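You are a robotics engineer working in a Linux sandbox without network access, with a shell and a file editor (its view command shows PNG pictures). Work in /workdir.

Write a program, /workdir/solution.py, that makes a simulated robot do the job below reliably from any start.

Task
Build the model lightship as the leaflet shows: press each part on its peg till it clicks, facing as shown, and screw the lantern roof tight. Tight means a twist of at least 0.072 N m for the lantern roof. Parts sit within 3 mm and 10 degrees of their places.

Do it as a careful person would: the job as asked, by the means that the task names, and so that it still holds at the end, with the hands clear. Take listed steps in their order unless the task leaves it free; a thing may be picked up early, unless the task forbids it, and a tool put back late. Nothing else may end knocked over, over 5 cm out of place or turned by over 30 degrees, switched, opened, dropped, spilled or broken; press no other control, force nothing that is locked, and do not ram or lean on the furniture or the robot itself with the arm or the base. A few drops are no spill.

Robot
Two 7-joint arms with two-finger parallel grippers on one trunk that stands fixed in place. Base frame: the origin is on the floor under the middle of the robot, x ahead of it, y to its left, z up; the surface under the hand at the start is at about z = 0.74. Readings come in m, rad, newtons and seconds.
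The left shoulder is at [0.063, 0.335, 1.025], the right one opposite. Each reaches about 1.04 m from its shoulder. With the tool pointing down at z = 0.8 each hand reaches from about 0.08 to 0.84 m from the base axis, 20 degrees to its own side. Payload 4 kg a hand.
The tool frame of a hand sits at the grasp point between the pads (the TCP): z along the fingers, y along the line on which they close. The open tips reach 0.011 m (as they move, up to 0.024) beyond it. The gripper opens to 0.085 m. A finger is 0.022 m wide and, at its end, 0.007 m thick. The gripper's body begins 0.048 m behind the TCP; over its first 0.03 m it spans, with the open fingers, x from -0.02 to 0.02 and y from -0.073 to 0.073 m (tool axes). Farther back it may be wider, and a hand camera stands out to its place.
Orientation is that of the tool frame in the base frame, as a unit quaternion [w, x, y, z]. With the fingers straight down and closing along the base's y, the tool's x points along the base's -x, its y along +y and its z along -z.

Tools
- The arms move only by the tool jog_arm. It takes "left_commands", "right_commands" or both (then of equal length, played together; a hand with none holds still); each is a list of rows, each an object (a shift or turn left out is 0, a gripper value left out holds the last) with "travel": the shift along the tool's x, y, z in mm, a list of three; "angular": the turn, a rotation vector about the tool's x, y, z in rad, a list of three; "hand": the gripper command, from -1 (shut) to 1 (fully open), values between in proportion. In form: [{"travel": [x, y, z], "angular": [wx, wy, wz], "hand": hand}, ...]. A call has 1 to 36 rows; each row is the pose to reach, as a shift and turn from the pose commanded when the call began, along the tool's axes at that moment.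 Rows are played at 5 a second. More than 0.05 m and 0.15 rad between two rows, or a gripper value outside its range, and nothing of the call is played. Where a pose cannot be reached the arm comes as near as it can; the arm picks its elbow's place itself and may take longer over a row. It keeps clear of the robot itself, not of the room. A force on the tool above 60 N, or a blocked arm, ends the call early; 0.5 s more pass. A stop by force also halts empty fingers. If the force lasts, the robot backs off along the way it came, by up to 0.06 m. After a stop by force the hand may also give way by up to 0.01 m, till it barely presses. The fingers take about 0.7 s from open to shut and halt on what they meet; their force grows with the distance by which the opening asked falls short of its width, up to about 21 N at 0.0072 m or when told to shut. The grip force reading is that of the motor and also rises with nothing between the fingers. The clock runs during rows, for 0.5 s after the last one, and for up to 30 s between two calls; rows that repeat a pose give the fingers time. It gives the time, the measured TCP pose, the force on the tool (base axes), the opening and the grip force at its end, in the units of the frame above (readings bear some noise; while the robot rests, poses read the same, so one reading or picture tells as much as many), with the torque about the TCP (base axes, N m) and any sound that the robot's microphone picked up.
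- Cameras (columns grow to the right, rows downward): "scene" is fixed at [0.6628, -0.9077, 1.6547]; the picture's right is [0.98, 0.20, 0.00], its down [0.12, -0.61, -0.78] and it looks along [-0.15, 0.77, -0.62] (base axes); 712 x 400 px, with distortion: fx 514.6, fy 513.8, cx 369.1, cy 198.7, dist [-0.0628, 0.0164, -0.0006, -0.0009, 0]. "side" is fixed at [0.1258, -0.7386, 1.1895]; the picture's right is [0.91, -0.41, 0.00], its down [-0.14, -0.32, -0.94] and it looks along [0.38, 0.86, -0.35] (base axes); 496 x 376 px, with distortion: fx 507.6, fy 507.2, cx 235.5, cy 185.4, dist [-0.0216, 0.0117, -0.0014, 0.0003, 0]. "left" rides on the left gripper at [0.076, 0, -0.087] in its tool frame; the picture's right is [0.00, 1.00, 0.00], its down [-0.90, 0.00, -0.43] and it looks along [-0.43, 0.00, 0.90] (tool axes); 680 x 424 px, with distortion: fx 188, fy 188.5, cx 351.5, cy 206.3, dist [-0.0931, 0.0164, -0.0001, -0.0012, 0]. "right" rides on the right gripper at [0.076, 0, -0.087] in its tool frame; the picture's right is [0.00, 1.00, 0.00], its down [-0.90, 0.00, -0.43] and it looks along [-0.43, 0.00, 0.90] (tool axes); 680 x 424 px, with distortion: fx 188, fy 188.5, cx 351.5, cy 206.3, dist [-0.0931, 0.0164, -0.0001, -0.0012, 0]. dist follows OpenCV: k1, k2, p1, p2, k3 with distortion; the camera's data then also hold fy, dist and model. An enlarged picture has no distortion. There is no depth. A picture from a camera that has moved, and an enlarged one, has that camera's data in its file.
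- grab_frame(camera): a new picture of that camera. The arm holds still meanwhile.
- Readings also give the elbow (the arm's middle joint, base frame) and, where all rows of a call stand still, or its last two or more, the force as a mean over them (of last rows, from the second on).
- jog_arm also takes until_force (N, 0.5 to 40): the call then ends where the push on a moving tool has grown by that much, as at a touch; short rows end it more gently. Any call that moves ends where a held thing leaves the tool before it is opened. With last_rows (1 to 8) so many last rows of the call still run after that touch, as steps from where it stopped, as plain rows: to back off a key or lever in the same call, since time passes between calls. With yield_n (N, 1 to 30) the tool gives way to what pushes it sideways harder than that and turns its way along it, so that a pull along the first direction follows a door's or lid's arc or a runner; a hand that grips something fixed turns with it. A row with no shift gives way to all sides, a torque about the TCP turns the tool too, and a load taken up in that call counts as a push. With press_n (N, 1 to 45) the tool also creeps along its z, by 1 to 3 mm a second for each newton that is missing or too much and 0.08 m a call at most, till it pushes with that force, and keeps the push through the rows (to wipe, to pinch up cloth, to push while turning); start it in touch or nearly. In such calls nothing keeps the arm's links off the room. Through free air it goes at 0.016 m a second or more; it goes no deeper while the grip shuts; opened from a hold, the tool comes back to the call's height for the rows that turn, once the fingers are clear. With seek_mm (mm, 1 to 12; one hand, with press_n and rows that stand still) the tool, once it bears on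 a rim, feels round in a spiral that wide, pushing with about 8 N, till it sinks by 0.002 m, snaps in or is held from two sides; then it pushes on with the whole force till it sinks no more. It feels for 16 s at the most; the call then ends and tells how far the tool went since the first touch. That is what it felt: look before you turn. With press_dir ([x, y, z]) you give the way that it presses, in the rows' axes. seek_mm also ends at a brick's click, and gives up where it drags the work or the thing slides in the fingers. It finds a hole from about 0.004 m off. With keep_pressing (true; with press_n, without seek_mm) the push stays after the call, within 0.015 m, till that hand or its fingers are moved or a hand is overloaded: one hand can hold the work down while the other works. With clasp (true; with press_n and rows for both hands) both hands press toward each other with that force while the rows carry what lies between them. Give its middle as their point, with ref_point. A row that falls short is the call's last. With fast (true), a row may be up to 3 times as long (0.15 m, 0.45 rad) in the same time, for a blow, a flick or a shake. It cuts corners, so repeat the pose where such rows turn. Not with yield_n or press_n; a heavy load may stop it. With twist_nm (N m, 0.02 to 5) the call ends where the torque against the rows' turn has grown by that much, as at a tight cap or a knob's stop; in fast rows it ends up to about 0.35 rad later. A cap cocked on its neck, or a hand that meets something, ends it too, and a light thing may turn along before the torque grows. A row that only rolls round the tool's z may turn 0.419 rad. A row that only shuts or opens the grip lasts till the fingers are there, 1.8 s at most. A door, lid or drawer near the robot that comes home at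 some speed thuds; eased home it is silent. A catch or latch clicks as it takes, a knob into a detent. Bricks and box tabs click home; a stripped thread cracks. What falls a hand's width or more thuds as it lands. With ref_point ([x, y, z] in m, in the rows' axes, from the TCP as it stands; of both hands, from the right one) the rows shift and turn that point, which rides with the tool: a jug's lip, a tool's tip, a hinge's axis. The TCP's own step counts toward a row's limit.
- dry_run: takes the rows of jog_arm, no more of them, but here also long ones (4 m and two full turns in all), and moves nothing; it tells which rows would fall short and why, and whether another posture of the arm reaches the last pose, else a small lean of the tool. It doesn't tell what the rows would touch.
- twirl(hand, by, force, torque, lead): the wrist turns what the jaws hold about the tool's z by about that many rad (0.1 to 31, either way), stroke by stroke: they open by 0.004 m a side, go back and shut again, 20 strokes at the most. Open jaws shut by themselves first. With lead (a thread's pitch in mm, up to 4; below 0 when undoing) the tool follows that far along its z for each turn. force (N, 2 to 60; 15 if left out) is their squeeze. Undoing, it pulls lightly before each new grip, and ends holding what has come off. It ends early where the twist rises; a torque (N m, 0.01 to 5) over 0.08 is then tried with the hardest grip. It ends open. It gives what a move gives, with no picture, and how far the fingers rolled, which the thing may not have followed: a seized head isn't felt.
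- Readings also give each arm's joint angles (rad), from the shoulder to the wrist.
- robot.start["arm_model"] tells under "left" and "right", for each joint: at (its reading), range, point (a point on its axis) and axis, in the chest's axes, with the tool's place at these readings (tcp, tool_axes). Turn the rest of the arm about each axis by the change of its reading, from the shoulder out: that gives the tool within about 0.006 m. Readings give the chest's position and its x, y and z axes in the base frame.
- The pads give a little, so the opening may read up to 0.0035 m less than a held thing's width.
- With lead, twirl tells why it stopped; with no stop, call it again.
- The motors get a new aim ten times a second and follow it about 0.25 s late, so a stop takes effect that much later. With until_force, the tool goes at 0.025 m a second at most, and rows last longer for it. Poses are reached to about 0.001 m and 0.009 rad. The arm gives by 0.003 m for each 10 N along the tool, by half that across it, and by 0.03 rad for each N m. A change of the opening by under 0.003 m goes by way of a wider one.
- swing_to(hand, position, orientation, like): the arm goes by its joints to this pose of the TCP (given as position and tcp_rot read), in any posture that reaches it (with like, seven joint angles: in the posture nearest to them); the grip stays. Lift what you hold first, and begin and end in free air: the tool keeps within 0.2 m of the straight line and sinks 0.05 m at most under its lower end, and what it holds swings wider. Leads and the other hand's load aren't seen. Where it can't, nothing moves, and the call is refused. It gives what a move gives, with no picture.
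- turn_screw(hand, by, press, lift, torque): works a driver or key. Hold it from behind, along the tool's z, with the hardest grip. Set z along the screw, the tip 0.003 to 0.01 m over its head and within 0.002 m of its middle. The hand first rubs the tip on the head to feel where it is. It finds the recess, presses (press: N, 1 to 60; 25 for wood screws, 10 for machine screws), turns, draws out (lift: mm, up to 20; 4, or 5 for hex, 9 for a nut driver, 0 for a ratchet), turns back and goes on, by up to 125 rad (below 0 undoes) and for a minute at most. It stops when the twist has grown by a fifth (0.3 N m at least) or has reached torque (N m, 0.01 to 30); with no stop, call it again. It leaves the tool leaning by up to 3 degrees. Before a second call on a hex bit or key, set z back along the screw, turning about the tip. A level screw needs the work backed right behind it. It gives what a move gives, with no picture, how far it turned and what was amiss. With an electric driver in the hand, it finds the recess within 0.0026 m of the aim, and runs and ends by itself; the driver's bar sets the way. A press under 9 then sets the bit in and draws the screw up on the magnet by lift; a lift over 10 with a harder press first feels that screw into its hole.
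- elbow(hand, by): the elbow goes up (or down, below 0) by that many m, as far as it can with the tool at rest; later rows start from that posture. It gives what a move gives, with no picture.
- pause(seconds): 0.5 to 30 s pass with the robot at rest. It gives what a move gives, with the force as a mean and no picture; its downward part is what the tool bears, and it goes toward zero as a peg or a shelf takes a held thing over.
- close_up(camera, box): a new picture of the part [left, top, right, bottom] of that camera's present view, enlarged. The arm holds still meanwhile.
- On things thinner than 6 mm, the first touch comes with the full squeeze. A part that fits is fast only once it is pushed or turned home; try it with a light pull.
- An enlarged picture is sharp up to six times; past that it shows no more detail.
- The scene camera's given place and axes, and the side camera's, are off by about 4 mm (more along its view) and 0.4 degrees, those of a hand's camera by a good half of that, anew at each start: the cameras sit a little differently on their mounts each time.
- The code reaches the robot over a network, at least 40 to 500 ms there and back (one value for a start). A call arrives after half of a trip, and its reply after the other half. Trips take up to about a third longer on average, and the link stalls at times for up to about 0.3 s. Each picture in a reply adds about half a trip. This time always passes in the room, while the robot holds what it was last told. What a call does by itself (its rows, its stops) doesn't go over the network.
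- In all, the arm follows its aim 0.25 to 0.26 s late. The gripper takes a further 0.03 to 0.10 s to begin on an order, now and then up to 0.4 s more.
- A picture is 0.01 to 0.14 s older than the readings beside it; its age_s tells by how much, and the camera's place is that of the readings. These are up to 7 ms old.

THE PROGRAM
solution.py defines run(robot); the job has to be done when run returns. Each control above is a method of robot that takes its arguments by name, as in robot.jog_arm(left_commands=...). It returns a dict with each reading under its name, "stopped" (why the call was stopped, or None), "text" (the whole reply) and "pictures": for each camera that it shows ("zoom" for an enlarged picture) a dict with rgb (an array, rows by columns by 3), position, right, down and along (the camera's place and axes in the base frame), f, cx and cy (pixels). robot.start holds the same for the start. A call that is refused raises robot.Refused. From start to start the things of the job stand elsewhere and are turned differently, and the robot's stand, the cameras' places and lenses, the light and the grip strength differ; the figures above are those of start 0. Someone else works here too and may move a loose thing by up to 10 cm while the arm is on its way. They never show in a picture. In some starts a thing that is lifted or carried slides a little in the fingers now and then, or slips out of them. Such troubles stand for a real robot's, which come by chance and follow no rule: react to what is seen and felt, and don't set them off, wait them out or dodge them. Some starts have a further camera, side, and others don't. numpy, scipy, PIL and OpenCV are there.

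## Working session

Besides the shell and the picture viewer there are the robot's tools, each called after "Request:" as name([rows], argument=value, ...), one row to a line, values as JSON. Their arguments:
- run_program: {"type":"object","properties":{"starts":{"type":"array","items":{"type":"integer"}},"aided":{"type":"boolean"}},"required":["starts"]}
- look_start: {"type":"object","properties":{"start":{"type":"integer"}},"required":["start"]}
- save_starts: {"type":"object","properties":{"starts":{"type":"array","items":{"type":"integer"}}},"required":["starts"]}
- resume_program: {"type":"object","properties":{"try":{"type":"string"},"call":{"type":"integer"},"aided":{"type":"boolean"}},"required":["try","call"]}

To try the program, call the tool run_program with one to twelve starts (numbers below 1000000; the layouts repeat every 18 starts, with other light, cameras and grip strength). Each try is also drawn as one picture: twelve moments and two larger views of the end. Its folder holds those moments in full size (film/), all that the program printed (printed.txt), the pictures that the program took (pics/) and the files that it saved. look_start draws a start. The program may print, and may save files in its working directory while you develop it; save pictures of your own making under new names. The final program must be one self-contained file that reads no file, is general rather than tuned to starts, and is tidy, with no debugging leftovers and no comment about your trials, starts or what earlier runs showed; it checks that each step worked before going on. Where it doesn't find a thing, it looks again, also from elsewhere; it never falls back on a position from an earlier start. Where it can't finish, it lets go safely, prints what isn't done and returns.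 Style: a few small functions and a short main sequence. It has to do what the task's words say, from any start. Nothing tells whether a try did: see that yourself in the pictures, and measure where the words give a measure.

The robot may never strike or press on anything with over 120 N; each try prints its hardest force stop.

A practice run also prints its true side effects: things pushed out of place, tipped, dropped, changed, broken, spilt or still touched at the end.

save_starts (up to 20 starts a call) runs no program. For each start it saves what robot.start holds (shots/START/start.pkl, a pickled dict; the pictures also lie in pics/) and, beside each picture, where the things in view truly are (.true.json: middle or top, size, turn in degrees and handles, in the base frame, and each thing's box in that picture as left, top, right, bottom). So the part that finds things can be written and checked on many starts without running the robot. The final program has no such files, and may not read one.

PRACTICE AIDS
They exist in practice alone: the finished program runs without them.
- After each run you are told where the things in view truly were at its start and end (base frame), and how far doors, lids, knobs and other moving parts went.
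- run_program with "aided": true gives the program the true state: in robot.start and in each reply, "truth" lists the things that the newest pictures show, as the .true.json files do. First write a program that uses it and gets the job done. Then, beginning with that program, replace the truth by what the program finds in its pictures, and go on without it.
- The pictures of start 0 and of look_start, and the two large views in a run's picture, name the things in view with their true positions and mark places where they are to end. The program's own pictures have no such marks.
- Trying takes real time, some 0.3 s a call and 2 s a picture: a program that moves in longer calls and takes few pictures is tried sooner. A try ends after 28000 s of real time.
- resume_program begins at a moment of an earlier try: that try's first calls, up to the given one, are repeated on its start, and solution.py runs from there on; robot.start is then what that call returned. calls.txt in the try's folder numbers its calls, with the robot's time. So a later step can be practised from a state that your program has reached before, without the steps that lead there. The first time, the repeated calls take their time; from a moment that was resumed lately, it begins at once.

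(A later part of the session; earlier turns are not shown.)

View /workdir/v/t2.png

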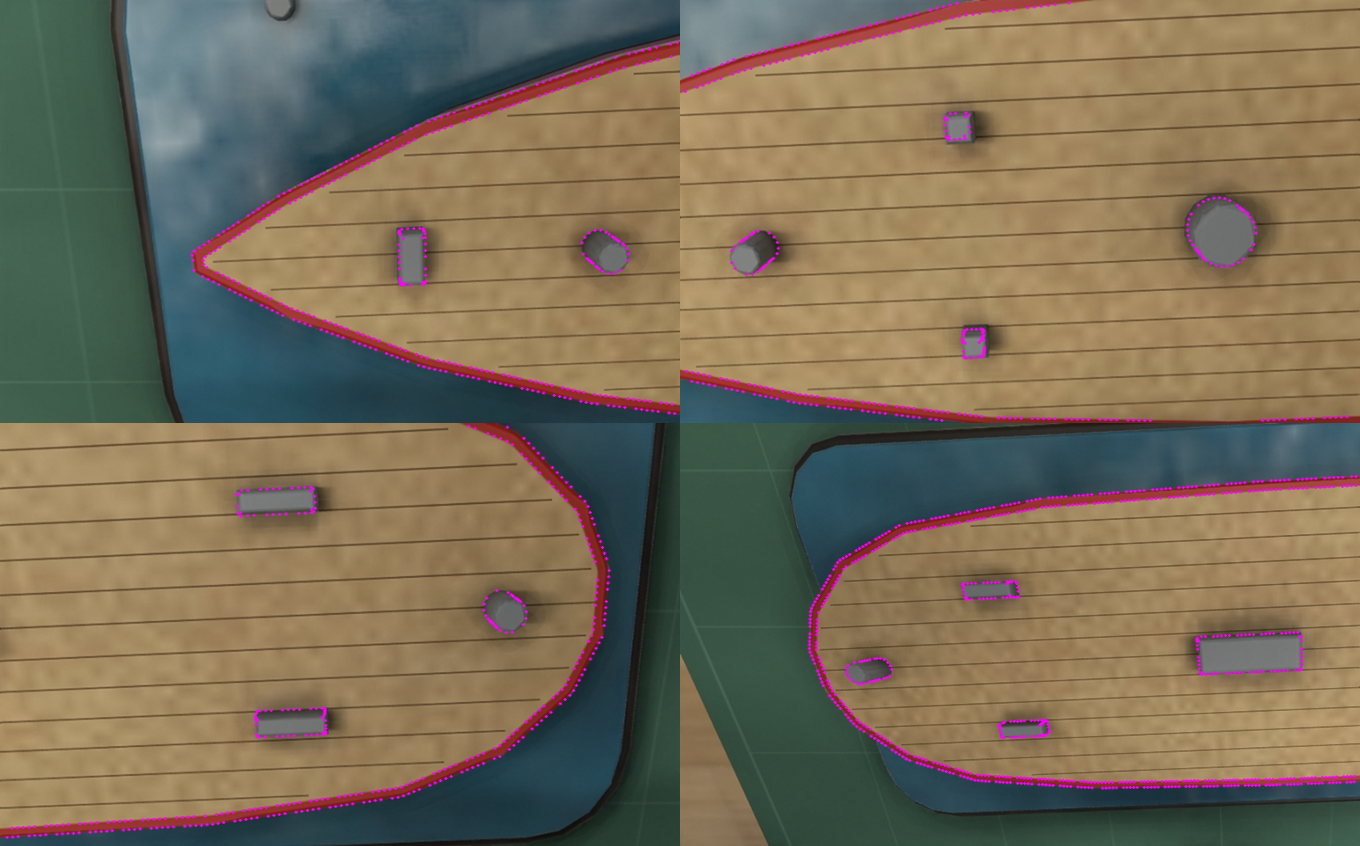

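View /workdir/v/t.png

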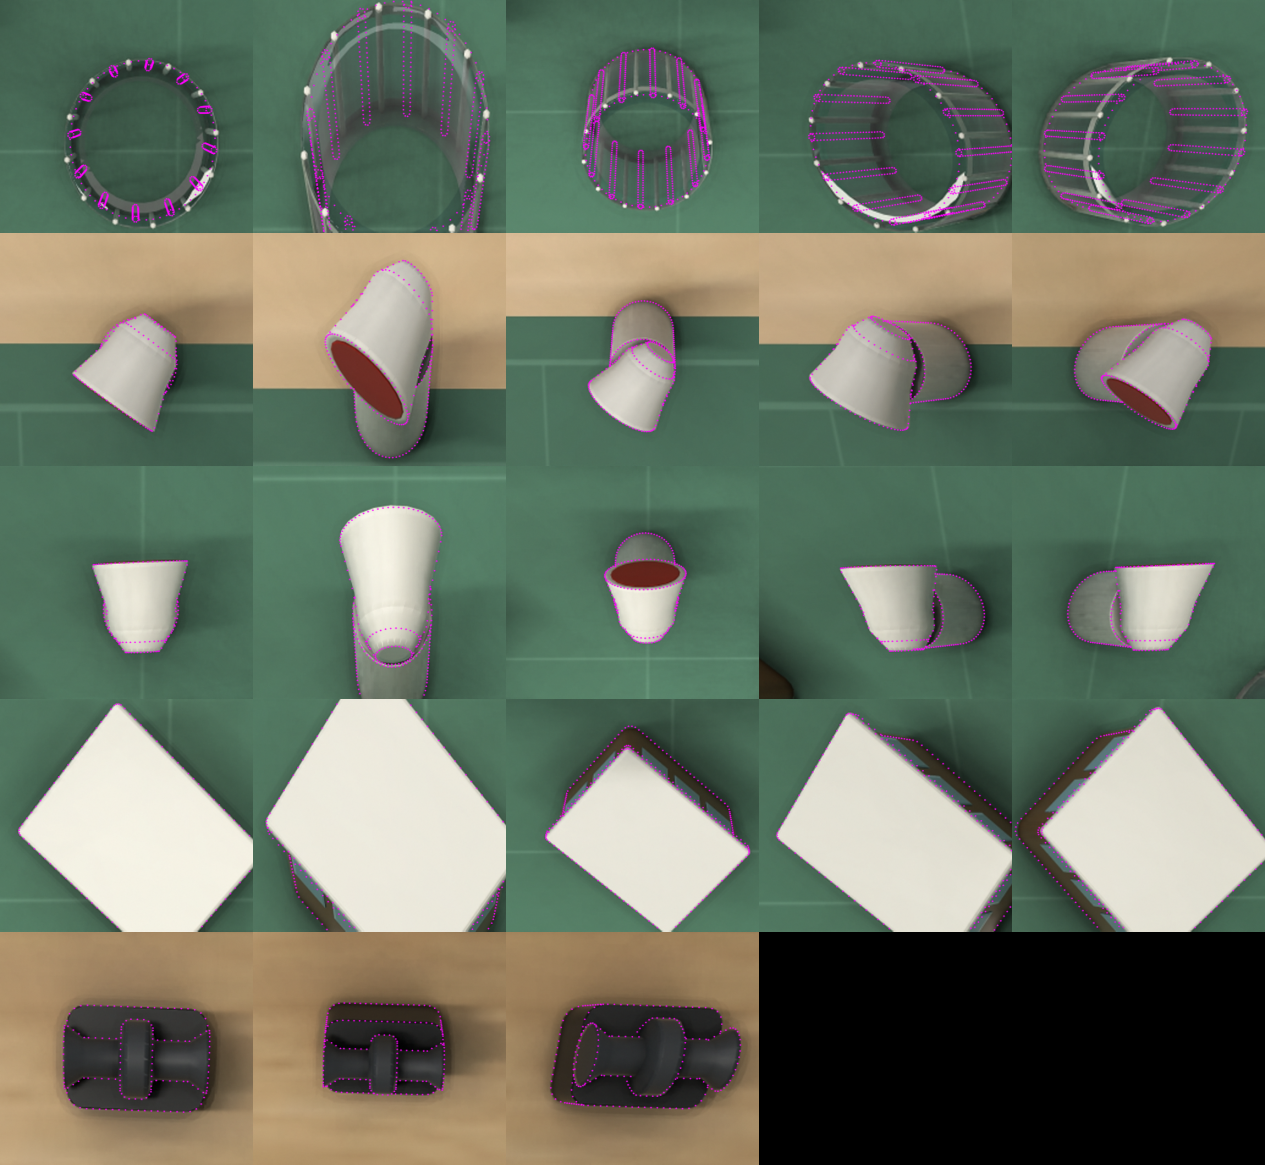

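```bash
cd /workdir; ls; ls src runs; wc -l src/* *.py; cat src/a_geom.py
```

```text
ba.py
dev.py
fithull.py
fitparts.py
lib0.py
mont.py
pfit.py
pics
runs
shots
solution.py
src
start0
v
runs:
002_start0
003_start0
004_start0
005_start0
006_start0
006_start15
006_start6
007_start0
007_start14

src:
a_geom.py
c_fit.py
  148 src/a_geom.py
  112 src/c_fit.py
   51 ba.py
   35 dev.py
   20 fithull.py
   35 fitparts.py
   85 lib0.py
   11 mont.py
   57 pfit.py
  104 solution.py
  658 total
import cv2
import numpy as np
from scipy.spatial import ConvexHull
from scipy.spatial.transform import Rotation

MM = 0.001
TABLE = 0.74


# ---------------------------------------------------------------- poses

def pose(position=(0, 0, 0), turn=(0, 0, 0)):
    """A 4x4 pose from a position and a rotation vector or matrix."""
    T = np.eye(4)
    T[:3, :3] = turn if np.ndim(turn) == 2 else Rotation.from_rotvec(turn).as_matrix()
    T[:3, 3] = position
    return T


def upright(position, yaw=0.0):
    return pose(position, (0, 0, yaw))


def apply(T, points):
    return np.asarray(points) @ T[:3, :3].T + T[:3, 3]


def inverse(T):
    return pose(-T[:3, :3].T @ T[:3, 3], T[:3, :3].T)


def rotvec(T):
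    return Rotation.from_matrix(T[:3, :3]).as_rotvec()


def yaw_of(T):
    return np.arctan2(T[1, 0], T[0, 0])


def lean_of(T):
    return np.arccos(np.clip(T[2, 2], -1, 1))


def wrap(angle, period=2 * np.pi):
    return (angle + period / 2) % period - period / 2


def nudged(T, step):
    """T shifted by step[:3] and turned about its own origin by step[3:] (base axes)."""
    return pose(T[:3, 3] + step[:3], pose(turn=step[3:])[:3, :3] @ T[:3, :3])


# ---------------------------------------------------------------- shapes (sizes in mm)

def lathe(colour, *profile, at=(0, 0, 0), axis="z", sides=32):
    """A convex solid of revolution from (radius, height) pairs."""
    a = np.arange(sides) * 2 * np.pi / sides
    points = np.vstack([np.c_[r * np.cos(a), r * np.sin(a), np.full(sides, h)] for r, h in profile])
    return colour, np.roll(points, {"z": 0, "x": 1, "y": 2}[axis], axis=1) + at


def block(colour, length, width, low, high, at=(0, 0), corner=0.0, bevel=0.0):
    """A box with rounded upright corners and a bevelled top."""
    a = np.concatenate([np.linspace(0, np.pi / 2, 5) + k * np.pi / 2 for k in range(4)])
    signs = np.repeat([[1, 1], [-1, 1], [-1, -1], [1, -1]], 5, axis=0)
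    rings = [np.c_[signs * (np.array([length, width]) / 2 - corner - inset) + corner * np.c_[np.cos(a), np.sin(a)] + at,
                   np.full(20, z)] for inset, z in ((0, low), (0, high - bevel), (bevel, high))]
    return colour, np.vstack(rings)


def slab(colour, *layers):
    """A convex solid through (half outline, height) layers, mirrored about its long axis."""
    return colour, np.array([(x, side * y, z) for outline, z in layers for x, y in outline for side in (1, -1)], float)


class Shape:
    """Coloured convex solids, with points on their edges and faces to compare with pictures."""

    def __init__(self, *solids):
        edges, skin, planes, self.colours, self.firsts = [], [], [], [], []
        self.corners = np.vstack([points for _, points in solids]) * MM
        for colour, points in solids:
            hull = ConvexHull(points * MM)
            edges.append(self.edge_points(hull))
            skin.append(self.skin_points(hull))
            self.colours += [colour] * len(skin[-1])
            if colour != "glass":
                self.firsts.append(sum(map(len, planes)))
                planes.append(np.unique(hull.equations.round(7), axis=0))
        self.edges, self.skin, self.colours = np.vstack(edges), np.vstack(skin), np.array(self.colours)
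        self.planes = np.vstack(planes) if planes else None
        self.low, self.high = self.corners.min(0), self.corners.max(0)
        self.middle, self.radius = (self.low + self.high) / 2, np.linalg.norm(self.high - self.low) / 2

    @staticmethod
    def edge_points(hull):
        """Rows of point, direction and the normals of the two faces that meet there."""
        rows = []
        for i, corners in enumerate(hull.simplices):
            for k, j in enumerate(hull.neighbors[i]):
                normals = hull.equations[[i, j], :3]
                if j > i and normals[0] @ normals[1] < 0.9999:
                    a, b = hull.points[np.delete(corners, k)]
                    length = np.linalg.norm(b - a)
                    count = int(np.ceil(length / (1.2 * MM)))
                    rows += [np.r_[a + (b - a) * (n + 0.5) / count, (b - a) / length, normals.ravel()]
                             for n in range(count)]
        return np.array(rows)

    @staticmethod
    def skin_points(hull):
        """Rows of point and normal, spread evenly over the faces."""
        corners = hull.points[hull.simplices]
        areas = np.cumsum(np.linalg.norm(np.cross(corners[:, 1] - corners[:, 0], corners[:, 2] - corners[:, 0]), axis=1))
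        count = int(np.clip(areas[-1] / 2 / (2 * MM) ** 2, 8, 1500))
        faces = np.searchsorted(areas, (np.arange(count) + 0.5) / count * areas[-1])
        shares = np.random.default_rng(0).dirichlet([1, 1, 1], count)
        return np.c_[np.einsum("nk,nkj->nj", shares, corners[faces]), hull.equations[faces, :3]]

    def hides(self, points, eye, grow=-0.2 * MM):
        """Which points lie in or behind this shape as seen from the eye (all in its own frame)."""
        if self.planes is None or not len(points):
            return np.zeros(len(points), bool)
        depth = points @ self.planes[:, :3].T + self.planes[:, 3] - grow
        rate = (eye - points) @ self.planes[:, :3].T + 1e-12
        enter = np.maximum.reduceat(np.where(rate < 0, -depth / rate, 0), self.firsts, axis=1)
        leave = np.minimum.reduceat(np.where(rate > 0, -depth / rate, 1), self.firsts, axis=1)
        return (np.maximum(enter, 0) < np.minimum(leave, 1)).any(1)

    def outline(self, eye, most):
        """Points and directions on the outline and the sharp edges that the eye sees."""
        e = self.edges
        front = [np.einsum("ij,ij->i", eye - e[:, :3], e[:, k:k + 3]) > 0 for k in (6, 9)]
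        sharp = np.einsum("ij,ij->i", e[:, 6:9], e[:, 9:]) < 0.6
        e = thinned(e[(front[0] != front[1]) | (front[0] & sharp)], 2 * most)
        return thinned(e[~self.hides(e[:, :3], eye)], most)

    def faces(self, eye, most):
        """Points on the faces that the eye sees, and their colours."""
        sight = eye - self.skin[:, :3]
        facing = np.einsum("ij,ij->i", sight, self.skin[:, 3:]) / np.linalg.norm(sight, axis=1)
        chosen = thinned(np.flatnonzero(facing > 0.1 + 0.8 * (np.arange(len(facing)) * 0.618 % 1)), 2 * most)
        chosen = thinned(chosen[~self.hides(self.skin[chosen, :3], eye, -0.05 * MM)], most)
        return self.skin[chosen, :3], self.colours[chosen]


def thinned(rows, most):
    return rows if len(rows) <= most else rows[np.linspace(0, len(rows) - 1, most).astype(int)]
```

```bash
cd /workdir; cat src/c_fit.py; cat dev.py; cat lib0.py
```

```text
# ---------------------------------------------------------------- fitting shapes to pictures

class View:
    """An enlarged (undistorted) picture and the pose of the camera that took it."""

    def __init__(self, picture, mount=np.eye(4)):
        u, _, vt = np.linalg.svd(np.array([picture["right"], picture["down"], picture["along"]], float).T)
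        self.given = pose(picture["position"], u @ vt)
        self.camera = self.given @ mount
        self.f, self.centre = picture["f"], np.array([picture["cx"], picture["cy"]])
        self.rgb = np.asarray(picture["rgb"])
        self.size = np.array(self.rgb.shape[1::-1])
        tone = np.sqrt(cv2.GaussianBlur(self.rgb.astype(np.float32), (0, 0), 0.9) / 255)
        self.tone = cv2.transform(tone, np.array([[0.33, 0.34, 0.33], [1.0, -1.0, 0], [0.4, 0.4, -0.8]]))

    @property
    def eye(self):
        return self.camera[:3, 3]

    def pixels(self, points):
        q = apply(inverse(self.camera), points)
        return q[..., :2] / np.maximum(q[..., 2:], 1e-4) * self.f + self.centre

    def on_plane(self, pixels, z):
        q = (np.asarray(pixels, float) - self.centre) / self.f
        ray = np.concatenate([q, np.ones_like(q[..., :1])], -1) @ self.camera[:3, :3].T
        return self.eye + ray * ((z - self.eye[2]) / ray[..., 2:])

    def scale(self, point):
        """Pixels to a metre at that point."""
        return self.f / max(apply(inverse(self.camera), point)[2], 0.01)

    def shows(self, pixels, margin=2):
        return ((pixels > margin) & (pixels < self.size - 1 - margin)).all(-1)


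def sample(image, pixels):
    pixels = pixels.astype(np.float32)
    return cv2.remap(image, pixels[..., 0], pixels[..., 1], cv2.INTER_LINEAR, borderMode=cv2.BORDER_REPLICATE)


def seen_edges(view, shape, T, covers=(), most=500):
    """The shape's edge points that the view shows: base points, pixels and normals in the picture."""
    edges = shape.outline(apply(inverse(T), view.eye), most)
    points, along = apply(T, edges[:, :3]), edges[:, 3:6] @ T[:3, :3].T
    pixels = view.pixels(points)
    ahead = view.pixels(points + MM * along) - pixels
    length = np.linalg.norm(ahead, axis=1)
    keep = view.shows(pixels) & (length > 0.15 * np.median(length))
    for cover, place in covers:
        local = inverse(place)
        keep[keep] = ~cover.hides(apply(local, points[keep]), apply(local, view.eye), 0.4 * MM)
    return points[keep], pixels[keep], (ahead[keep] / length[keep, None])[:, ::-1] * [1, -1]


def edge_offsets(view, pixels, normals, reach):
    """How far along each normal the picture's nearest clear edge lies, and how clear it is (0 to 1)."""
    steps = np.arange(-np.ceil(reach) - 2, np.ceil(reach) + 3)
    along = normals[:, None, ::-1] * [1, -1]
    lines = pixels[:, None] + steps[:, None] * normals[:, None]
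    tone = sum(sample(view.tone, lines + k * along) for k in (-1.2, 0, 1.2)) / 3
    slope = np.linalg.norm(tone[:, 2:] - tone[:, :-2], axis=2) / 2
    before, here, after = slope[:, :-2], slope[:, 1:-1], slope[:, 2:]
    merit = here / (here + 0.03) * (here >= np.maximum(before, after)) * np.exp(-(steps[2:-2] / reach) ** 2)
    best = np.arange(len(pixels)), merit.argmax(1)
    bend = np.minimum(before[best] - 2 * here[best] + after[best], -1e-9)
    offsets = steps[2:-2][best[1]] + np.clip((before[best] - after[best]) / (2 * bend), -0.5, 0.5)
    return offsets, (merit[best] > 0) * here[best] ** 2 / (here[best] ** 2 + 0.008 ** 2)


def edge_rows(view, shape, T, reach, covers=()):
    """For each edge point: its offset (m), its weight, and the point and push that would cancel it."""
    points, pixels, normals = seen_edges(view, shape, T, covers)
    if not len(points):
        return np.zeros(0), np.zeros(0), points, points
    scale = view.scale(np.median(points, axis=0))
    reach = max(reach * scale, 2.0)
    offsets, clear = edge_offsets(view, pixels, normals, reach)
    q = apply(inverse(view.camera), points)
    pushes = np.c_[normals, -np.einsum("ij,ij->i", normals, q[:, :2] / q[:, 2:])] * view.f / q[:, 2:] / scale
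    weights = clear / (1 + (offsets / (0.45 * reach)) ** 2) ** 2
    return offsets / scale, weights, points, pushes @ view.camera[:3, :3].T


def levers(points, pushes, origin):
    return np.c_[pushes, np.cross(points - origin, pushes)]


EDGE_NOISE = 0.4 * MM
STANDING = np.array([10 * MM, 10 * MM, 0.1 * MM, 0.001, 0.001, 0.5])


def fit(views, shape, T, slack=STANDING, reach=2 * MM, covers=(), rounds=12, prior=None):
    """Move a shape onto the edges in the views; slack is how far it may be off (base axes)."""
    prior = T if prior is None else prior
    for span in np.geomspace(reach, 0.25 * MM, rounds):
        drift = np.r_[T[:3, 3] - prior[:3, 3], rotvec(T @ inverse(prior))]
        H, g = np.diag(slack ** -2.0), -drift / slack ** 2
        for view in views:
            offsets, weights, points, pushes = edge_rows(view, shape, T, span, covers)
            J = levers(points, pushes, T[:3, 3])
            H, g = H + J.T * weights @ J / EDGE_NOISE ** 2, g + J.T @ (weights * offsets) / EDGE_NOISE ** 2
        T = nudged(T, np.linalg.solve(H, g))
    return T


def support(views, shape, T, covers=()):
    """The share of the shape's edges that the views bear out."""
    weights = np.concatenate([edge_rows(view, shape, T, 0.3 * MM, covers)[1] for view in views])
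    return weights.sum() / max(len(weights), 30)
import glob,pickle,json,os,sys,time
from PIL import Image
for f in sorted(glob.glob('/workdir/src/*.py')): exec(compile(open(f).read(),f,'exec'))
np.set_printoptions(suppress=True,linewidth=200,precision=3)
def draw(view,items,covers=(),up=1):
    im=cv2.resize(view.rgb,None,fx=up,fy=up,interpolation=cv2.INTER_CUBIC) if up!=1 else view.rgb.copy()
    for k,(shape,T) in enumerate(items):
        _,px,nn=seen_edges(view,shape,T,covers,1500)
        for p in px: cv2.circle(im,tuple(int(v) for v in ((p+.5)*up-.5)*16),14,[(255,0,255),(0,255,255),(255,255,0)][k%3],-1,cv2.LINE_AA,4)
    return im
def sheet(ims,out='/workdir/v/t.png',cols=3,scale=1):
    ims=[cv2.resize(i,None,fx=scale,fy=scale,interpolation=cv2.INTER_AREA) if scale!=1 else i for i in ims]
    h=max(i.shape[0] for i in ims); w=max(i.shape[1] for i in ims)
    W=np.zeros((h*((len(ims)+cols-1)//cols),w*cols,3),'u1')
    for k,i in enumerate(ims): W[h*(k//cols):h*(k//cols)+i.shape[0],w*(k%cols):w*(k%cols)+i.shape[1]]=i
    Image.fromarray(W).save(out)
def L(f): return pickle.load(open(f,'rb'))
def orthoim(v,x,y,z,half,S,yaw=0):
    n=np.arange(-int(half[0]/S),int(half[0]/S)+1)*S; m=np.arange(-int(half[1]/S),int(half[1]/S)+1)*S
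    X,Y=np.meshgrid(n,-m)
    P=apply(upright((x,y,z),yaw),np.stack([X,Y,0*X],-1))
    px=v.pixels(P).astype('f4')
    return cv2.remap(v.rgb,px[...,0],px[...,1],cv2.INTER_CUBIC)
def grid(im,S,step=0.005):
    im=im.copy(); h,w=im.shape[:2]; cx,cy=(w-1)/2,(h-1)/2
    for k in range(-100,101):
        x=int(round(cx+k*step/S)); y=int(round(cy-k*step/S))
        if 0<=x<w:
            im[:,x]=im[:,x]*0.7+(75 if k%2==0 else 30)
            if k%2==0: cv2.putText(im,str(round(k*step*1000)),(x+2,12),0,0.38,(255,255,0))
        if 0<=y<h:
            im[y]=im[y]*0.7+(75 if k%2==0 else 30)
            if k%2==0: cv2.putText(im,str(round(k*step*1000)),(2,y-2),0,0.38,(255,255,0))
    return im
M0L=pose(np.array([-1.341,-2.235,0.185])*1e-3,np.array([-3.765,0.059,3.417])*1e-3)
import numpy as np, pickle, time
from scipy.spatial.transform import Rotation as Rot
from PIL import Image

def quat_R(q): return Rot.from_quat([q[1],q[2],q[3],q[0]]).as_matrix()
def R_quat(R):
    q=Rot.from_matrix(R).as_quat(); return [float(q[3]),float(q[0]),float(q[1]),float(q[2])]
DOWN=np.diag([-1.,1,-1])
def Rz(a): return Rot.from_euler('z',a).as_matrix()
def Ry(a): return Rot.from_euler('y',a).as_matrix()
def Rx(a): return Rot.from_euler('x',a).as_matrix()
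class Arm:
    def __init__(s,robot,side):
        s.r=robot; s.side=side; s.last=robot.start
        s.p=np.array(robot.start[side+'_position']); s.R=quat_R(robot.start[side+'_tcp_rot'])
    def go(s,p=None,R=None,hand=None,step=0.045,astep=0.14,hold=0,**kw):
        p=s.p if p is None else np.array(p,float); R=s.R if R is None else R
        d=s.R.T@(p-s.p); w=Rot.from_matrix(s.R.T@R).as_rotvec()
        n=int(max(1,np.ceil(np.linalg.norm(d)/step),np.ceil(np.linalg.norm(w)/astep)))
        rows=[{'travel':(d*1000*k/n).tolist(),'angular':(w*k/n).tolist()} for k in list(range(1,n+1))+[n]*hold]
        if hand is not None:
            for r in rows: r['hand']=hand
        out=s.r.jog_arm(**{s.side+'_commands':rows},**kw)
        s.last=out
        if out['stopped']:
            print('STOP',out['stopped'])
            s.p=np.array(out[s.side+'_position']); s.R=quat_R(out[s.side+'_tcp_rot'])
        else: s.p=p; s.R=R
        return out
def save(name,pic):
    pickle.dump(pic,open(name+'.pkl','wb')); Image.fromarray(pic['rgb']).save(name+'.png')
import cv2
def camR(c): return np.array([c['right'],c['down'],c['along']],float)
def K(c): return np.array([[c['f'],0,c['cx']],[0,c.get('fy',c['f']),c['cy']],[0,0,1.]])
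def proj(c,P):
    P=np.asarray(P,float); q=(P.reshape(-1,3)-c['position'])@camR(c).T
    uv,_=cv2.projectPoints(q,np.zeros(3),np.zeros(3),K(c),np.array(c.get('dist',np.zeros(5)),float))
    return uv.reshape(P.shape[:-1]+(2,))
def ray(c,uv):
    uv=np.asarray(uv,float)
    n=cv2.undistortPointsIter(uv.reshape(-1,1,2),K(c),np.array(c.get('dist',np.zeros(5)),float),None,None,(3,50,1e-9)).reshape(-1,2)
    d=np.c_[n,np.ones(len(n))]@camR(c)
    return (d/np.linalg.norm(d,axis=1,keepdims=True)).reshape(uv.shape[:-1]+(3,))
def onz(c,uv,z):
    d=ray(c,uv); return c['position']+d*((z-c['position'][2])/d[...,2])[...,None]
def tri(obs):
    A=np.zeros((3,3)); b=np.zeros(3)
    for c,uv in obs:
        d=ray(c,uv); M=np.eye(3)-np.outer(d,d); A+=M; b+=M@c['position']
    return np.linalg.solve(A,b)
def zoom(robot,side,cam,P,half):
    """close-up round 3D point(s)"""
    P=np.asarray(P,float)
    u,v=cam['right'],cam['down']
    uv=proj(cam,np.array([P+half*a*u+half*b*v for a in(-1,1) for b in(-1,1)]))
    box=[int(max(0,uv[:,0].min())),int(max(0,uv[:,1].min())),int(min(679,uv[:,0].max()+1)),int(min(423,uv[:,1].max()+1))]
    return robot.close_up(camera=side,box=box)['pictures']['zoom']
def tool(psi,tilt=0.): return Rz(psi-np.pi)@DOWN@Ry(tilt)
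class Arm2(Arm):
    psi=np.pi; tilt=0.
    def to(s,p=None,psi=None,tilt=None,hand=None,step=0.045,astep=0.14,hold=0,**kw):
        p=s.p if p is None else np.array(p,float); psi=s.psi if psi is None else psi; tilt=s.tilt if tilt is None else tilt
        n=int(max(1,np.ceil(np.linalg.norm(p-s.p)/step),np.ceil(np.hypot(psi-s.psi,tilt-s.tilt)/astep)))
        if n+hold>36 or abs(psi-s.psi)>3.0:
            s.to((p+s.p)/2,(psi+s.psi)/2,(tilt+s.tilt)/2,hand,step,astep); return s.to(p,psi,tilt,hand,step,astep,hold,**kw)
        rows=[]
        for k in list(range(1,n+1))+[n]*hold:
            f=k/n; R=tool(s.psi+f*(psi-s.psi),s.tilt+f*(tilt-s.tilt))
            rows.append({'travel':(s.R.T@(p-s.p)*1000*f).tolist(),'angular':Rot.from_matrix(s.R.T@R).as_rotvec().tolist()})
            if hand is not None: rows[-1]['hand']=hand
        out=s.r.jog_arm(**{s.side+'_commands':rows},**kw); s.last=out
        s.p,s.psi,s.tilt,s.R=p,psi,tilt,tool(psi,tilt)
        if out['stopped']:
            print('STOP',out['stopped']); s.p=np.array(out[s.side+'_position'])
        return out
def rd(out,side): return {k:v for k,v in out.items() if k.startswith(side) or k=='t'}
CAM=np.array([0.076,0,-0.087])
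def home(robot,a,p):
    sg=1 if a.side=='left' else -1
    o=robot.swing_to(hand=a.side,position=list(p),orientation=R_quat(tool(0.)),like=[0.2*sg*sg,0.2,0.15,1.6,0,1.35,0])
    a.p=np.array(o[a.side+'_position']); a.psi=0.; a.tilt=0.; a.R=tool(0.); a.last=o
    return o
def fakecam(a):
    R=a.R
    return dict(position=a.p+R@CAM,right=R@[0,1,0],down=R@[-.902,0,-.4317],along=R@[-.4317,0,.902],f=188.,fy=188.5,cx=351.5,cy=206.3,dist=[-0.0931,0.0164,-0.0001,-0.0012,0])
```

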